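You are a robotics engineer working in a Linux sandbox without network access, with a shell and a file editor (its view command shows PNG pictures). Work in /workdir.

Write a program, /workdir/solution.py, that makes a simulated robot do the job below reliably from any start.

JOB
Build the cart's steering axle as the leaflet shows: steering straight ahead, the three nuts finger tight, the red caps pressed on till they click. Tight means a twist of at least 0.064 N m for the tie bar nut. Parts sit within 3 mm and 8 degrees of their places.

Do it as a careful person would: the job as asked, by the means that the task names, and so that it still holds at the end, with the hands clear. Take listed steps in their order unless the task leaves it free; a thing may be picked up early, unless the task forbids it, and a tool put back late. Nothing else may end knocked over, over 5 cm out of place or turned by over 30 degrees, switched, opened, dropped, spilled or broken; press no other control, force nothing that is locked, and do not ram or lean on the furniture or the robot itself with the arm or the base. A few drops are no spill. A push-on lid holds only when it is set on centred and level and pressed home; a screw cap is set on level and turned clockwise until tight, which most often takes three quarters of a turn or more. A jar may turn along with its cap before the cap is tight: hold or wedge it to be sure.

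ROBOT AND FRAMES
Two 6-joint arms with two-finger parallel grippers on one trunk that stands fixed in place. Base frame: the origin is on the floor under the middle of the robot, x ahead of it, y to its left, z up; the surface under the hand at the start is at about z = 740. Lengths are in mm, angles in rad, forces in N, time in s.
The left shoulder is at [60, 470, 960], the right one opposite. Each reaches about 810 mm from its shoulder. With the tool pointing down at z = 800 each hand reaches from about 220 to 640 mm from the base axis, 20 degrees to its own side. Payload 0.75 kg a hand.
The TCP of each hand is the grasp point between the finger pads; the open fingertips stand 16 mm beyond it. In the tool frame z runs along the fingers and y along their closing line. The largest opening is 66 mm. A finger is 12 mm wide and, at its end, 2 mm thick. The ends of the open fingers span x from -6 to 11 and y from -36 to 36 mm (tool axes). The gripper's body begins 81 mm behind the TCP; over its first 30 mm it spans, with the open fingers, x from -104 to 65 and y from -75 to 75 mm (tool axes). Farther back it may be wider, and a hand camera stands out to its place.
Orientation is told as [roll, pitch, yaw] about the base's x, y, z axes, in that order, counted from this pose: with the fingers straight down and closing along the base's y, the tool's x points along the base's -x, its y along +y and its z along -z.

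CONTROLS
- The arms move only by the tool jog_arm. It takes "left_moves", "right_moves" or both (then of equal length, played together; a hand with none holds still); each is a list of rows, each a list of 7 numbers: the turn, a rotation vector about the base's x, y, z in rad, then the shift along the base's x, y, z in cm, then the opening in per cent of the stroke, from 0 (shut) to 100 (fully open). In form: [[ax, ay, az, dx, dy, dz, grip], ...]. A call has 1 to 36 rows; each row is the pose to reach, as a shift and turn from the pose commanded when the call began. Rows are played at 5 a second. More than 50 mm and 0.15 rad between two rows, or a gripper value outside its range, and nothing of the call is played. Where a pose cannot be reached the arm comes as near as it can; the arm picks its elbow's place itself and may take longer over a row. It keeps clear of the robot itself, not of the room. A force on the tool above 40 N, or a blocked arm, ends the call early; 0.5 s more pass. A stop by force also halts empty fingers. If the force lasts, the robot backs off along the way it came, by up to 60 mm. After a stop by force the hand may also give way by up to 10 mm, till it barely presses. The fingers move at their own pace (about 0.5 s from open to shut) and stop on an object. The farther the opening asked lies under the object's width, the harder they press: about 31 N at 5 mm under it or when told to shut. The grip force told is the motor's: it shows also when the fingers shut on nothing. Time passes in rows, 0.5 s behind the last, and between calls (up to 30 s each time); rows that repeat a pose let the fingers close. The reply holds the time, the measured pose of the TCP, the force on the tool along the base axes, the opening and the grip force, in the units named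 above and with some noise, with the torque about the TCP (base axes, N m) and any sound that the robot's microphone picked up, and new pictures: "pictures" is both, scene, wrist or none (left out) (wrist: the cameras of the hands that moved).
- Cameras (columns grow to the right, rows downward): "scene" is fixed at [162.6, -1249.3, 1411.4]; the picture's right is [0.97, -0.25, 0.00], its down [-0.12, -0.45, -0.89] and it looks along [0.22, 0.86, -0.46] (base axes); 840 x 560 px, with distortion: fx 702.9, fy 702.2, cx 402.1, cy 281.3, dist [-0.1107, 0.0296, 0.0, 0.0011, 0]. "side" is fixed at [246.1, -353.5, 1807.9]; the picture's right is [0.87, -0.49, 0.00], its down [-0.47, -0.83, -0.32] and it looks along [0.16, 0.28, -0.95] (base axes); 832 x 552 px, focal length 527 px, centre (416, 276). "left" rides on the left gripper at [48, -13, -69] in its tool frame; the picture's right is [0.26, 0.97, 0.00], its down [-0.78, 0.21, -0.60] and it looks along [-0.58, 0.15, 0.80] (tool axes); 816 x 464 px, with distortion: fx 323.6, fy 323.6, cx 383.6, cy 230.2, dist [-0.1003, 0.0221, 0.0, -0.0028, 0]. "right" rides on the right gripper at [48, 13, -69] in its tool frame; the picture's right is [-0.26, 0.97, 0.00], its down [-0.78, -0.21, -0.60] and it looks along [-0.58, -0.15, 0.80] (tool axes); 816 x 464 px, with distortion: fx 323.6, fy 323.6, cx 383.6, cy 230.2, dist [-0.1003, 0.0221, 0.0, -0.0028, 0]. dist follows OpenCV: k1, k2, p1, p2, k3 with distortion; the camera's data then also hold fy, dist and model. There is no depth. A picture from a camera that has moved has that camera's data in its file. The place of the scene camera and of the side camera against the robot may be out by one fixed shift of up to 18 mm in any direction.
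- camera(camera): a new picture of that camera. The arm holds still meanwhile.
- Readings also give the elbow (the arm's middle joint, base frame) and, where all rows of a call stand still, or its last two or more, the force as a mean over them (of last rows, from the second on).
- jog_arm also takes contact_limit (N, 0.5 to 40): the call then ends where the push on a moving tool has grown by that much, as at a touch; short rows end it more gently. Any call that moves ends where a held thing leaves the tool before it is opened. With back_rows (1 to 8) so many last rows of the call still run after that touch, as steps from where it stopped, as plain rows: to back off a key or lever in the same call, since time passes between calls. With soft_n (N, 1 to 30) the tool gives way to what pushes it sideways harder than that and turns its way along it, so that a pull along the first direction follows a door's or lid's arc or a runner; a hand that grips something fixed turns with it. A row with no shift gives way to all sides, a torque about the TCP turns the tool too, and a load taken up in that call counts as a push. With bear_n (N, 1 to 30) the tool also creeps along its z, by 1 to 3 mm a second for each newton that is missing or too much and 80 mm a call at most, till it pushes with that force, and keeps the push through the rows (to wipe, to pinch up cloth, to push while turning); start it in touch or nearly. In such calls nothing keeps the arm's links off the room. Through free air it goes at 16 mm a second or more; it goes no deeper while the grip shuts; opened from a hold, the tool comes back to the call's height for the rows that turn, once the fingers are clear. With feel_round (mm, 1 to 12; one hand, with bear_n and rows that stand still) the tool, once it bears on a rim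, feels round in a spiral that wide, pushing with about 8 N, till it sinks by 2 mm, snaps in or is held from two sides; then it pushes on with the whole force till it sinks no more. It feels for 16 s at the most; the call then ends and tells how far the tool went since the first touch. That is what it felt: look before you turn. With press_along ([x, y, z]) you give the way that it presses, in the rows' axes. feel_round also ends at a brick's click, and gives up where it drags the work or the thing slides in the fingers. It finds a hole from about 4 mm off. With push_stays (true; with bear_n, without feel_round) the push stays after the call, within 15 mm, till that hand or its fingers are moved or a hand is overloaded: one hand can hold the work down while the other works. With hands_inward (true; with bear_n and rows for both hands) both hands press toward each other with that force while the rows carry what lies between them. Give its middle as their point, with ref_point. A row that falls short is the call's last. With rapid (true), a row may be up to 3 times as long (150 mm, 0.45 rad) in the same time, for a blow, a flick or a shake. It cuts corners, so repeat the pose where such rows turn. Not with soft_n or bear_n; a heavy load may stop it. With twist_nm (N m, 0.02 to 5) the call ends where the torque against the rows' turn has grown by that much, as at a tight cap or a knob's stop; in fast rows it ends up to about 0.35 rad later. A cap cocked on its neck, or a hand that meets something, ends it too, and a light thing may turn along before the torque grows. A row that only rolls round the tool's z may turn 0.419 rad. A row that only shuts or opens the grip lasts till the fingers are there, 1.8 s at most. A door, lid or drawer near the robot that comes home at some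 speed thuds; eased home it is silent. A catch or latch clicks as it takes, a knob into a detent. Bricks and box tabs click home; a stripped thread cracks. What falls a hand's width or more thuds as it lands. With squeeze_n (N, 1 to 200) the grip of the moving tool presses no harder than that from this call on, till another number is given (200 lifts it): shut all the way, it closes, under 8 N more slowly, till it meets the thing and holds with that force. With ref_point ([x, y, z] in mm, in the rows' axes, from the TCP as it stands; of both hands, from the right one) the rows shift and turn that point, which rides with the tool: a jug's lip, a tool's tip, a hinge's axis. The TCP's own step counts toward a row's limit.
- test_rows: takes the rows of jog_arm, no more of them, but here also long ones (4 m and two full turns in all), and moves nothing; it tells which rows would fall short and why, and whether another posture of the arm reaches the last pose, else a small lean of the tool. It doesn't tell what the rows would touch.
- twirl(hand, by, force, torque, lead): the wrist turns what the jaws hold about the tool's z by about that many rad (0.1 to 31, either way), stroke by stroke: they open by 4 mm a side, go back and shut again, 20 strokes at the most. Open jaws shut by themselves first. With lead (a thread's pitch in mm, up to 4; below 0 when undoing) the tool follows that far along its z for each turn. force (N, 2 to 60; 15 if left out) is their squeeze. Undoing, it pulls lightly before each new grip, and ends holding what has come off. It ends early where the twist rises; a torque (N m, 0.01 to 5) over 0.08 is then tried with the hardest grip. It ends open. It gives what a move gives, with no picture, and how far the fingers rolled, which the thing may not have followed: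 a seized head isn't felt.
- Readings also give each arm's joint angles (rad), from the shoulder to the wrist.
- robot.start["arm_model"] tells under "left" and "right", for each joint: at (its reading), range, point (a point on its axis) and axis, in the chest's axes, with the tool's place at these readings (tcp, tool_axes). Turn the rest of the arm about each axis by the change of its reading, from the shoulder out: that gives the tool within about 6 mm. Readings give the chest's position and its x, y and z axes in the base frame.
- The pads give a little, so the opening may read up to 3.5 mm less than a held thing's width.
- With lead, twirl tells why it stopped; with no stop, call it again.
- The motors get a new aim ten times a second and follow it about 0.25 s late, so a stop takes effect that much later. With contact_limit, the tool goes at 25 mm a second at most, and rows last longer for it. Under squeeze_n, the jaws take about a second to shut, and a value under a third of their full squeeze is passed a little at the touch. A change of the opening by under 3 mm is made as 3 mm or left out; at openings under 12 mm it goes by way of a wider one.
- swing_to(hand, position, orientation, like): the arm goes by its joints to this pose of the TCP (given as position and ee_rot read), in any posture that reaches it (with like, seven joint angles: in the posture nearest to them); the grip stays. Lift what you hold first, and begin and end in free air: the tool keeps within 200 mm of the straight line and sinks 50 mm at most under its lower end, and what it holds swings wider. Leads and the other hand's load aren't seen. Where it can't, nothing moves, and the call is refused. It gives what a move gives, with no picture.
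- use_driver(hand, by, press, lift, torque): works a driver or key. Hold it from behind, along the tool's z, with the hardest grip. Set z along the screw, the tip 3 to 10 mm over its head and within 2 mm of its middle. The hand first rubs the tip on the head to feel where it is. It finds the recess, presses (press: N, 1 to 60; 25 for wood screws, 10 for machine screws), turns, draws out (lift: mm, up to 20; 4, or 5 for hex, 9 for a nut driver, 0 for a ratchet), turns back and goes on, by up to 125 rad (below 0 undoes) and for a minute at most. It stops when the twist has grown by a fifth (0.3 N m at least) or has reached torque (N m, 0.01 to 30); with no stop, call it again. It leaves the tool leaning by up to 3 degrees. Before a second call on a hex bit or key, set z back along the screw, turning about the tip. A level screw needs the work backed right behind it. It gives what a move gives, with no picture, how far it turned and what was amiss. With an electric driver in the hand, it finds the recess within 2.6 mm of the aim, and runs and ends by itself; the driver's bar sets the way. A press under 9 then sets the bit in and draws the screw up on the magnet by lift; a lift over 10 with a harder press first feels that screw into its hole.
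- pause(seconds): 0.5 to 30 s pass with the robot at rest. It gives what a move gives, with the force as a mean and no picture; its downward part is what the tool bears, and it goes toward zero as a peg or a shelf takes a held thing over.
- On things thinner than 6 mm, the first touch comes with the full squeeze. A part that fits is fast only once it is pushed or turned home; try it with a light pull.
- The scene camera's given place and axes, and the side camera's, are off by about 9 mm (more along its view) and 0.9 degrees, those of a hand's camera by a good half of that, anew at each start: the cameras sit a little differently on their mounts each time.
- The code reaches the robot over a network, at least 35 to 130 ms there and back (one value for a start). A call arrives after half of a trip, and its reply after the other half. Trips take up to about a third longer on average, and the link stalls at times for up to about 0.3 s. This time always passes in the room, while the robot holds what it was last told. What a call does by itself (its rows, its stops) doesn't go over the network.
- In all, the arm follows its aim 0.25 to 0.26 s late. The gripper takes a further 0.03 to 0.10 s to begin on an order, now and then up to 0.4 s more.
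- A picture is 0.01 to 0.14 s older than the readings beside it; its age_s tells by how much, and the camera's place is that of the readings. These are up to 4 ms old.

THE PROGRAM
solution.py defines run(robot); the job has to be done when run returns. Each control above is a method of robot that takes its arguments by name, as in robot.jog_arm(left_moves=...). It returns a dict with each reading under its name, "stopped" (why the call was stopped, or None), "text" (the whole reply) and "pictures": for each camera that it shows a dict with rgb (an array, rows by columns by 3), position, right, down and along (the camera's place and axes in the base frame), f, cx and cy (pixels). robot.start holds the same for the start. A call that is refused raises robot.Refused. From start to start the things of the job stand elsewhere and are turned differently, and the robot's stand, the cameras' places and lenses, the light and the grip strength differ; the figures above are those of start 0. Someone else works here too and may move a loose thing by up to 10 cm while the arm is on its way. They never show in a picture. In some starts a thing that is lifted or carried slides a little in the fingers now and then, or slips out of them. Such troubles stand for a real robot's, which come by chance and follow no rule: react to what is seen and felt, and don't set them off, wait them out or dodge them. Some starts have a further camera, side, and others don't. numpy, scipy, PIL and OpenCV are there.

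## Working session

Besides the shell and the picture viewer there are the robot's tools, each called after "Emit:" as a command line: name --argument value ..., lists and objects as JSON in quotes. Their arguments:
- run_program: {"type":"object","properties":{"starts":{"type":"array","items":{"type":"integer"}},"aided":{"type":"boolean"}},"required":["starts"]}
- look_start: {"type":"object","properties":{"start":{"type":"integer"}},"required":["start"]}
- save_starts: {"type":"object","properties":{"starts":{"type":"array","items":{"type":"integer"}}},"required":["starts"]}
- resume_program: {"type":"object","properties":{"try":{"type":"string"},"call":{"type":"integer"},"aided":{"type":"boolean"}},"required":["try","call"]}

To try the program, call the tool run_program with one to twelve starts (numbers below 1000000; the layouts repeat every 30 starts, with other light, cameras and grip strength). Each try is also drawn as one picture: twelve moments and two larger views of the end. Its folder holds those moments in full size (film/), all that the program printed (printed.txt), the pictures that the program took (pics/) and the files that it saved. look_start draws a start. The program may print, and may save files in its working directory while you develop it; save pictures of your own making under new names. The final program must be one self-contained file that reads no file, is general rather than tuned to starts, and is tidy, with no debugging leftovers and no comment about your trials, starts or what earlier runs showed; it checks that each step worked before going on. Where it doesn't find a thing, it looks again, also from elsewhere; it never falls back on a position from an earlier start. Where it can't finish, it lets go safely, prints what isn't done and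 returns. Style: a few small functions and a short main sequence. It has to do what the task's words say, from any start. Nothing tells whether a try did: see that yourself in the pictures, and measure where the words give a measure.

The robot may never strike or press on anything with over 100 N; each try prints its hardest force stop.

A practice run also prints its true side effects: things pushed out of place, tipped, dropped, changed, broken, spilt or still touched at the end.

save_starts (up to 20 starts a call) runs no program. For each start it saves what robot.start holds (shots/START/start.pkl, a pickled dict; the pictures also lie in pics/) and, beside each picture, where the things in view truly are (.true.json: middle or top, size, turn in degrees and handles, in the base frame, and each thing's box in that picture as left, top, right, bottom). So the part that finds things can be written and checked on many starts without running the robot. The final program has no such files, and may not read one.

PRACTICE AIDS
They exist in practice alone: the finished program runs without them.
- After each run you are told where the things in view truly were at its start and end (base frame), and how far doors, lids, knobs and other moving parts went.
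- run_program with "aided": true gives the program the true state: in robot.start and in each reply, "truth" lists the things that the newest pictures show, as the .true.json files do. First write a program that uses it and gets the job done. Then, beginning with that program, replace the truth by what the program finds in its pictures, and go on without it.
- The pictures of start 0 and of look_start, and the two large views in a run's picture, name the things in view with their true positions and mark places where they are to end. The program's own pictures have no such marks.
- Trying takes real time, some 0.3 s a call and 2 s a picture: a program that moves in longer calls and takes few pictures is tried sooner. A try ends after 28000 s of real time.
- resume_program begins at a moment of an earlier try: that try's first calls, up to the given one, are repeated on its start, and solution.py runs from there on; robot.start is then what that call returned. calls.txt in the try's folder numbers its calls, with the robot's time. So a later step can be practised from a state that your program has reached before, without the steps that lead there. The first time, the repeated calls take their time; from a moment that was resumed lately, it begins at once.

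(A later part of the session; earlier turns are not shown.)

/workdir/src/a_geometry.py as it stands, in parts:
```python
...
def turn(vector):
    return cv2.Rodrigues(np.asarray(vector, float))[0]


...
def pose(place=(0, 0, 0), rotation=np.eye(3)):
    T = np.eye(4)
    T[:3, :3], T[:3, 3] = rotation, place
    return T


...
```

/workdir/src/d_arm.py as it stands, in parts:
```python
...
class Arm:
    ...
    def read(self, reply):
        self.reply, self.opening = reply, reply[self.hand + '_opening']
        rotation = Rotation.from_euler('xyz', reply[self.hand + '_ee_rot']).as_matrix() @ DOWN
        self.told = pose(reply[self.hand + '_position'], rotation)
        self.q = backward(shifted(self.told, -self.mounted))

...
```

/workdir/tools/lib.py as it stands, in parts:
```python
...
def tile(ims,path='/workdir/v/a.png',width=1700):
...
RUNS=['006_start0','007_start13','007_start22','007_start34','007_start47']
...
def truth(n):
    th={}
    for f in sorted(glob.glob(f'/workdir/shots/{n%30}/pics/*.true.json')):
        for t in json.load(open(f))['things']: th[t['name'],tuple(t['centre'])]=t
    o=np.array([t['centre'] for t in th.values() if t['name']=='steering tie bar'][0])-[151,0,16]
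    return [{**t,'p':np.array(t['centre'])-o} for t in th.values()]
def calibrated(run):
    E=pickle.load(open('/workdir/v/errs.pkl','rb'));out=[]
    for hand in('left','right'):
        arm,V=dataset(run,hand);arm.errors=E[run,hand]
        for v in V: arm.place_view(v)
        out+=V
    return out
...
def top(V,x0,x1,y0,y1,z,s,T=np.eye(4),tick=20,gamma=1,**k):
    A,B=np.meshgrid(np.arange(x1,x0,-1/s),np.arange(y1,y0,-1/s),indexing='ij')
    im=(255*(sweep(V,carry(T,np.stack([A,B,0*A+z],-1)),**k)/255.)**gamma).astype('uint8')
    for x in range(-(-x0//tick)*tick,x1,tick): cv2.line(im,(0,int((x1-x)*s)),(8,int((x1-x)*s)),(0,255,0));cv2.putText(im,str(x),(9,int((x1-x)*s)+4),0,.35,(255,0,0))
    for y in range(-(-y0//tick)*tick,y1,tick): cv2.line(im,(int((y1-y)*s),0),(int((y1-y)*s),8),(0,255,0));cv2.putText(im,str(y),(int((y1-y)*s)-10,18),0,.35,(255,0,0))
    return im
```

View /workdir/v/a.png

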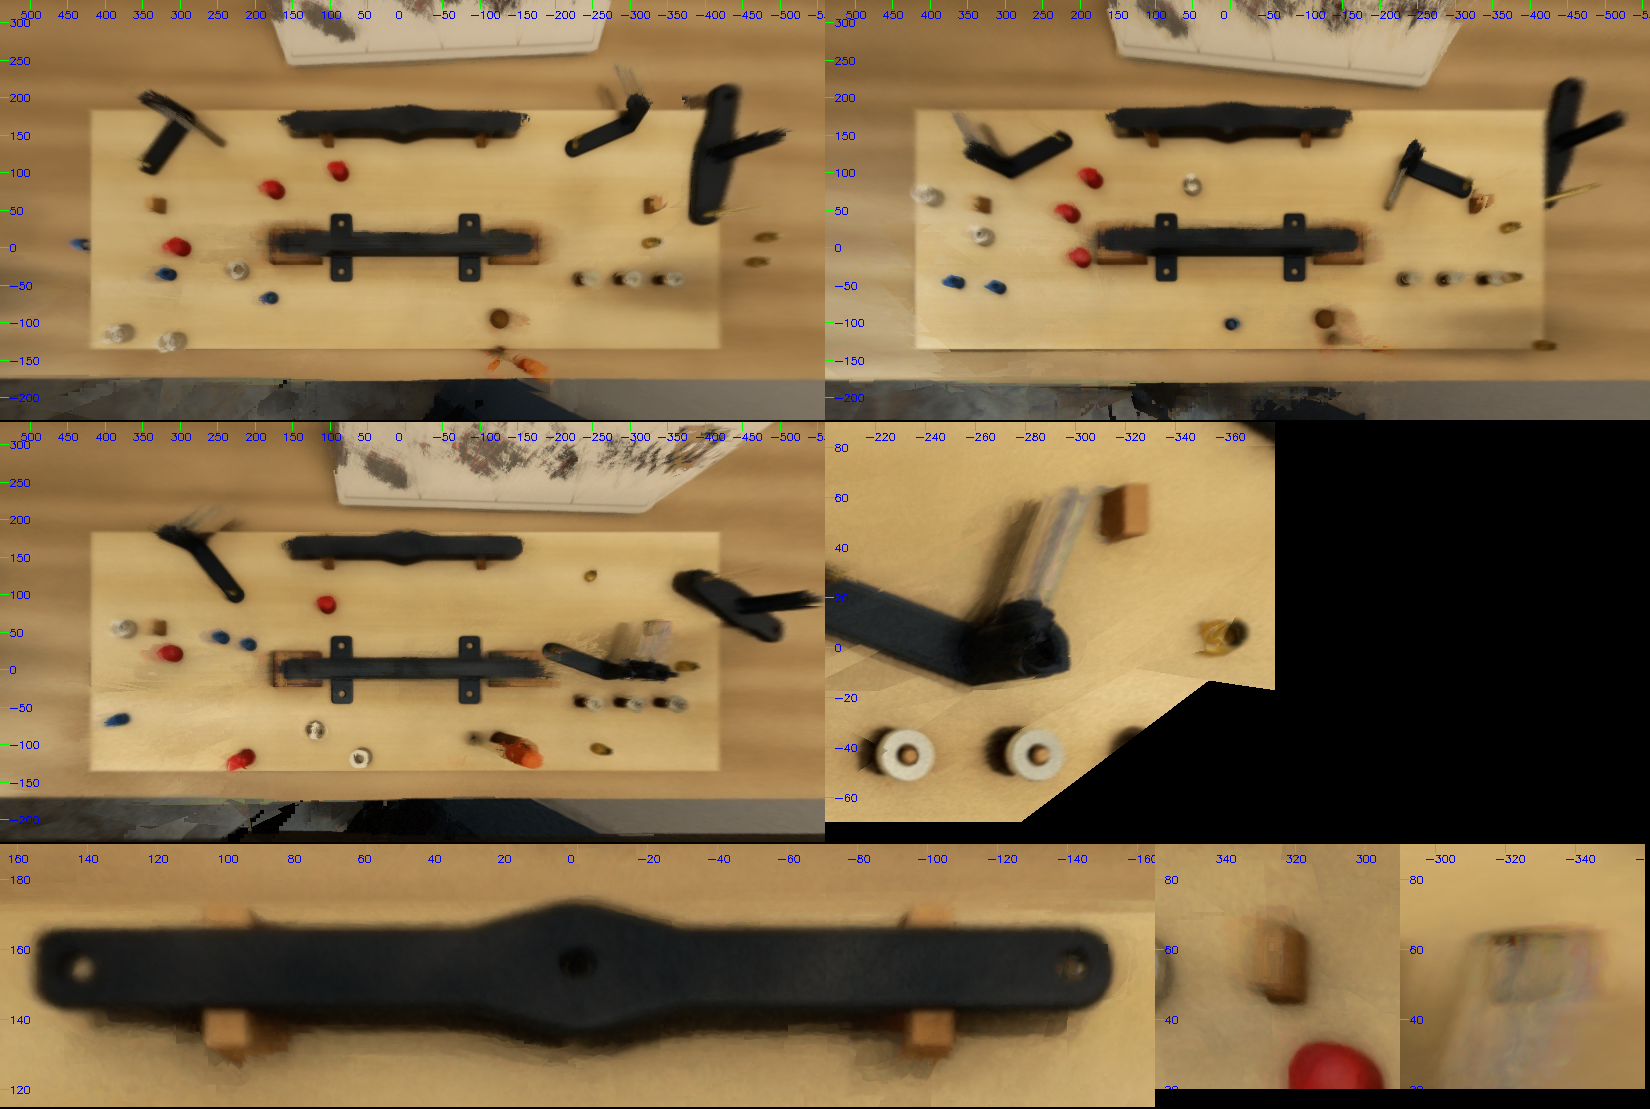

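```bash
cd /workdir; cat > /tmp/c3.py <<'E'
exec(open('/workdir/tools/lib.py').read())
V=calibrated(RUNS[0]);ims=[]
for sl,z0 in((62,-10),(65,-10)):
    T=pose((250,-55,z0),turn(Z*.045)@turn(-Y*np.radians(sl)));ims.append(top(V,-30,330,-250,250,0,1.3,T,n=30,tick=50))
V=calibrated(RUNS[1]);T0={t['name']:t for t in truth(13)}
def near(name,V,tr,z,r,s,n=6):
    t=tr[name];T=pose(np.r_[t['p'][:2],t['p'][2]-16],turn(Z*np.radians(t['yaw']+90)));return top(V,-r,r,-50,50,z,s,T,tick=10,gamma=.6,n=n)
for z in(4,16,32): ims.append(near('right steering knuckle',V,T0,z,60,3.5))
V=calibrated(RUNS[4]);T0={t['name']:t for t in truth(17)};print(T0['steering yoke'],T0['left steering knuckle'])
for z in(4,): ims.append(near('left steering knuckle',V,T0,z,60,3.5))
for run in RUNS:
    V=calibrated(run);T0={t['name']:t for t in truth(int(run.split('start')[1]))};print(T0['steering yoke']['tilt']);ims.append(near('steering yoke',V,T0,4,105,3,3))
tile(ims)
E
timeout 500 python3 /tmp/c3.py
```

```text
{'name': 'steering yoke', 'centre': [433.0, -517.0, 763.0], 'size': [46.0, 182.0, 32.0], 'yaw': -123.0, 'tilt': 6, 'foot_top_z': [739.0, 786.0], 'box': [601, 111, 629, 174], 'p': array([   3., -467.,   11.])} {'name': 'left steering knuckle', 'centre': [529.0, 248.0, 768.0], 'size': [77.0, 99.0, 32.0], 'yaw': -22.0, 'tilt': 0, 'foot_top_z': [752.0, 784.0], 'box': [129, 321, 197, 372], 'p': array([ 99., 298.,  16.])}
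0
0
6
13
6
```

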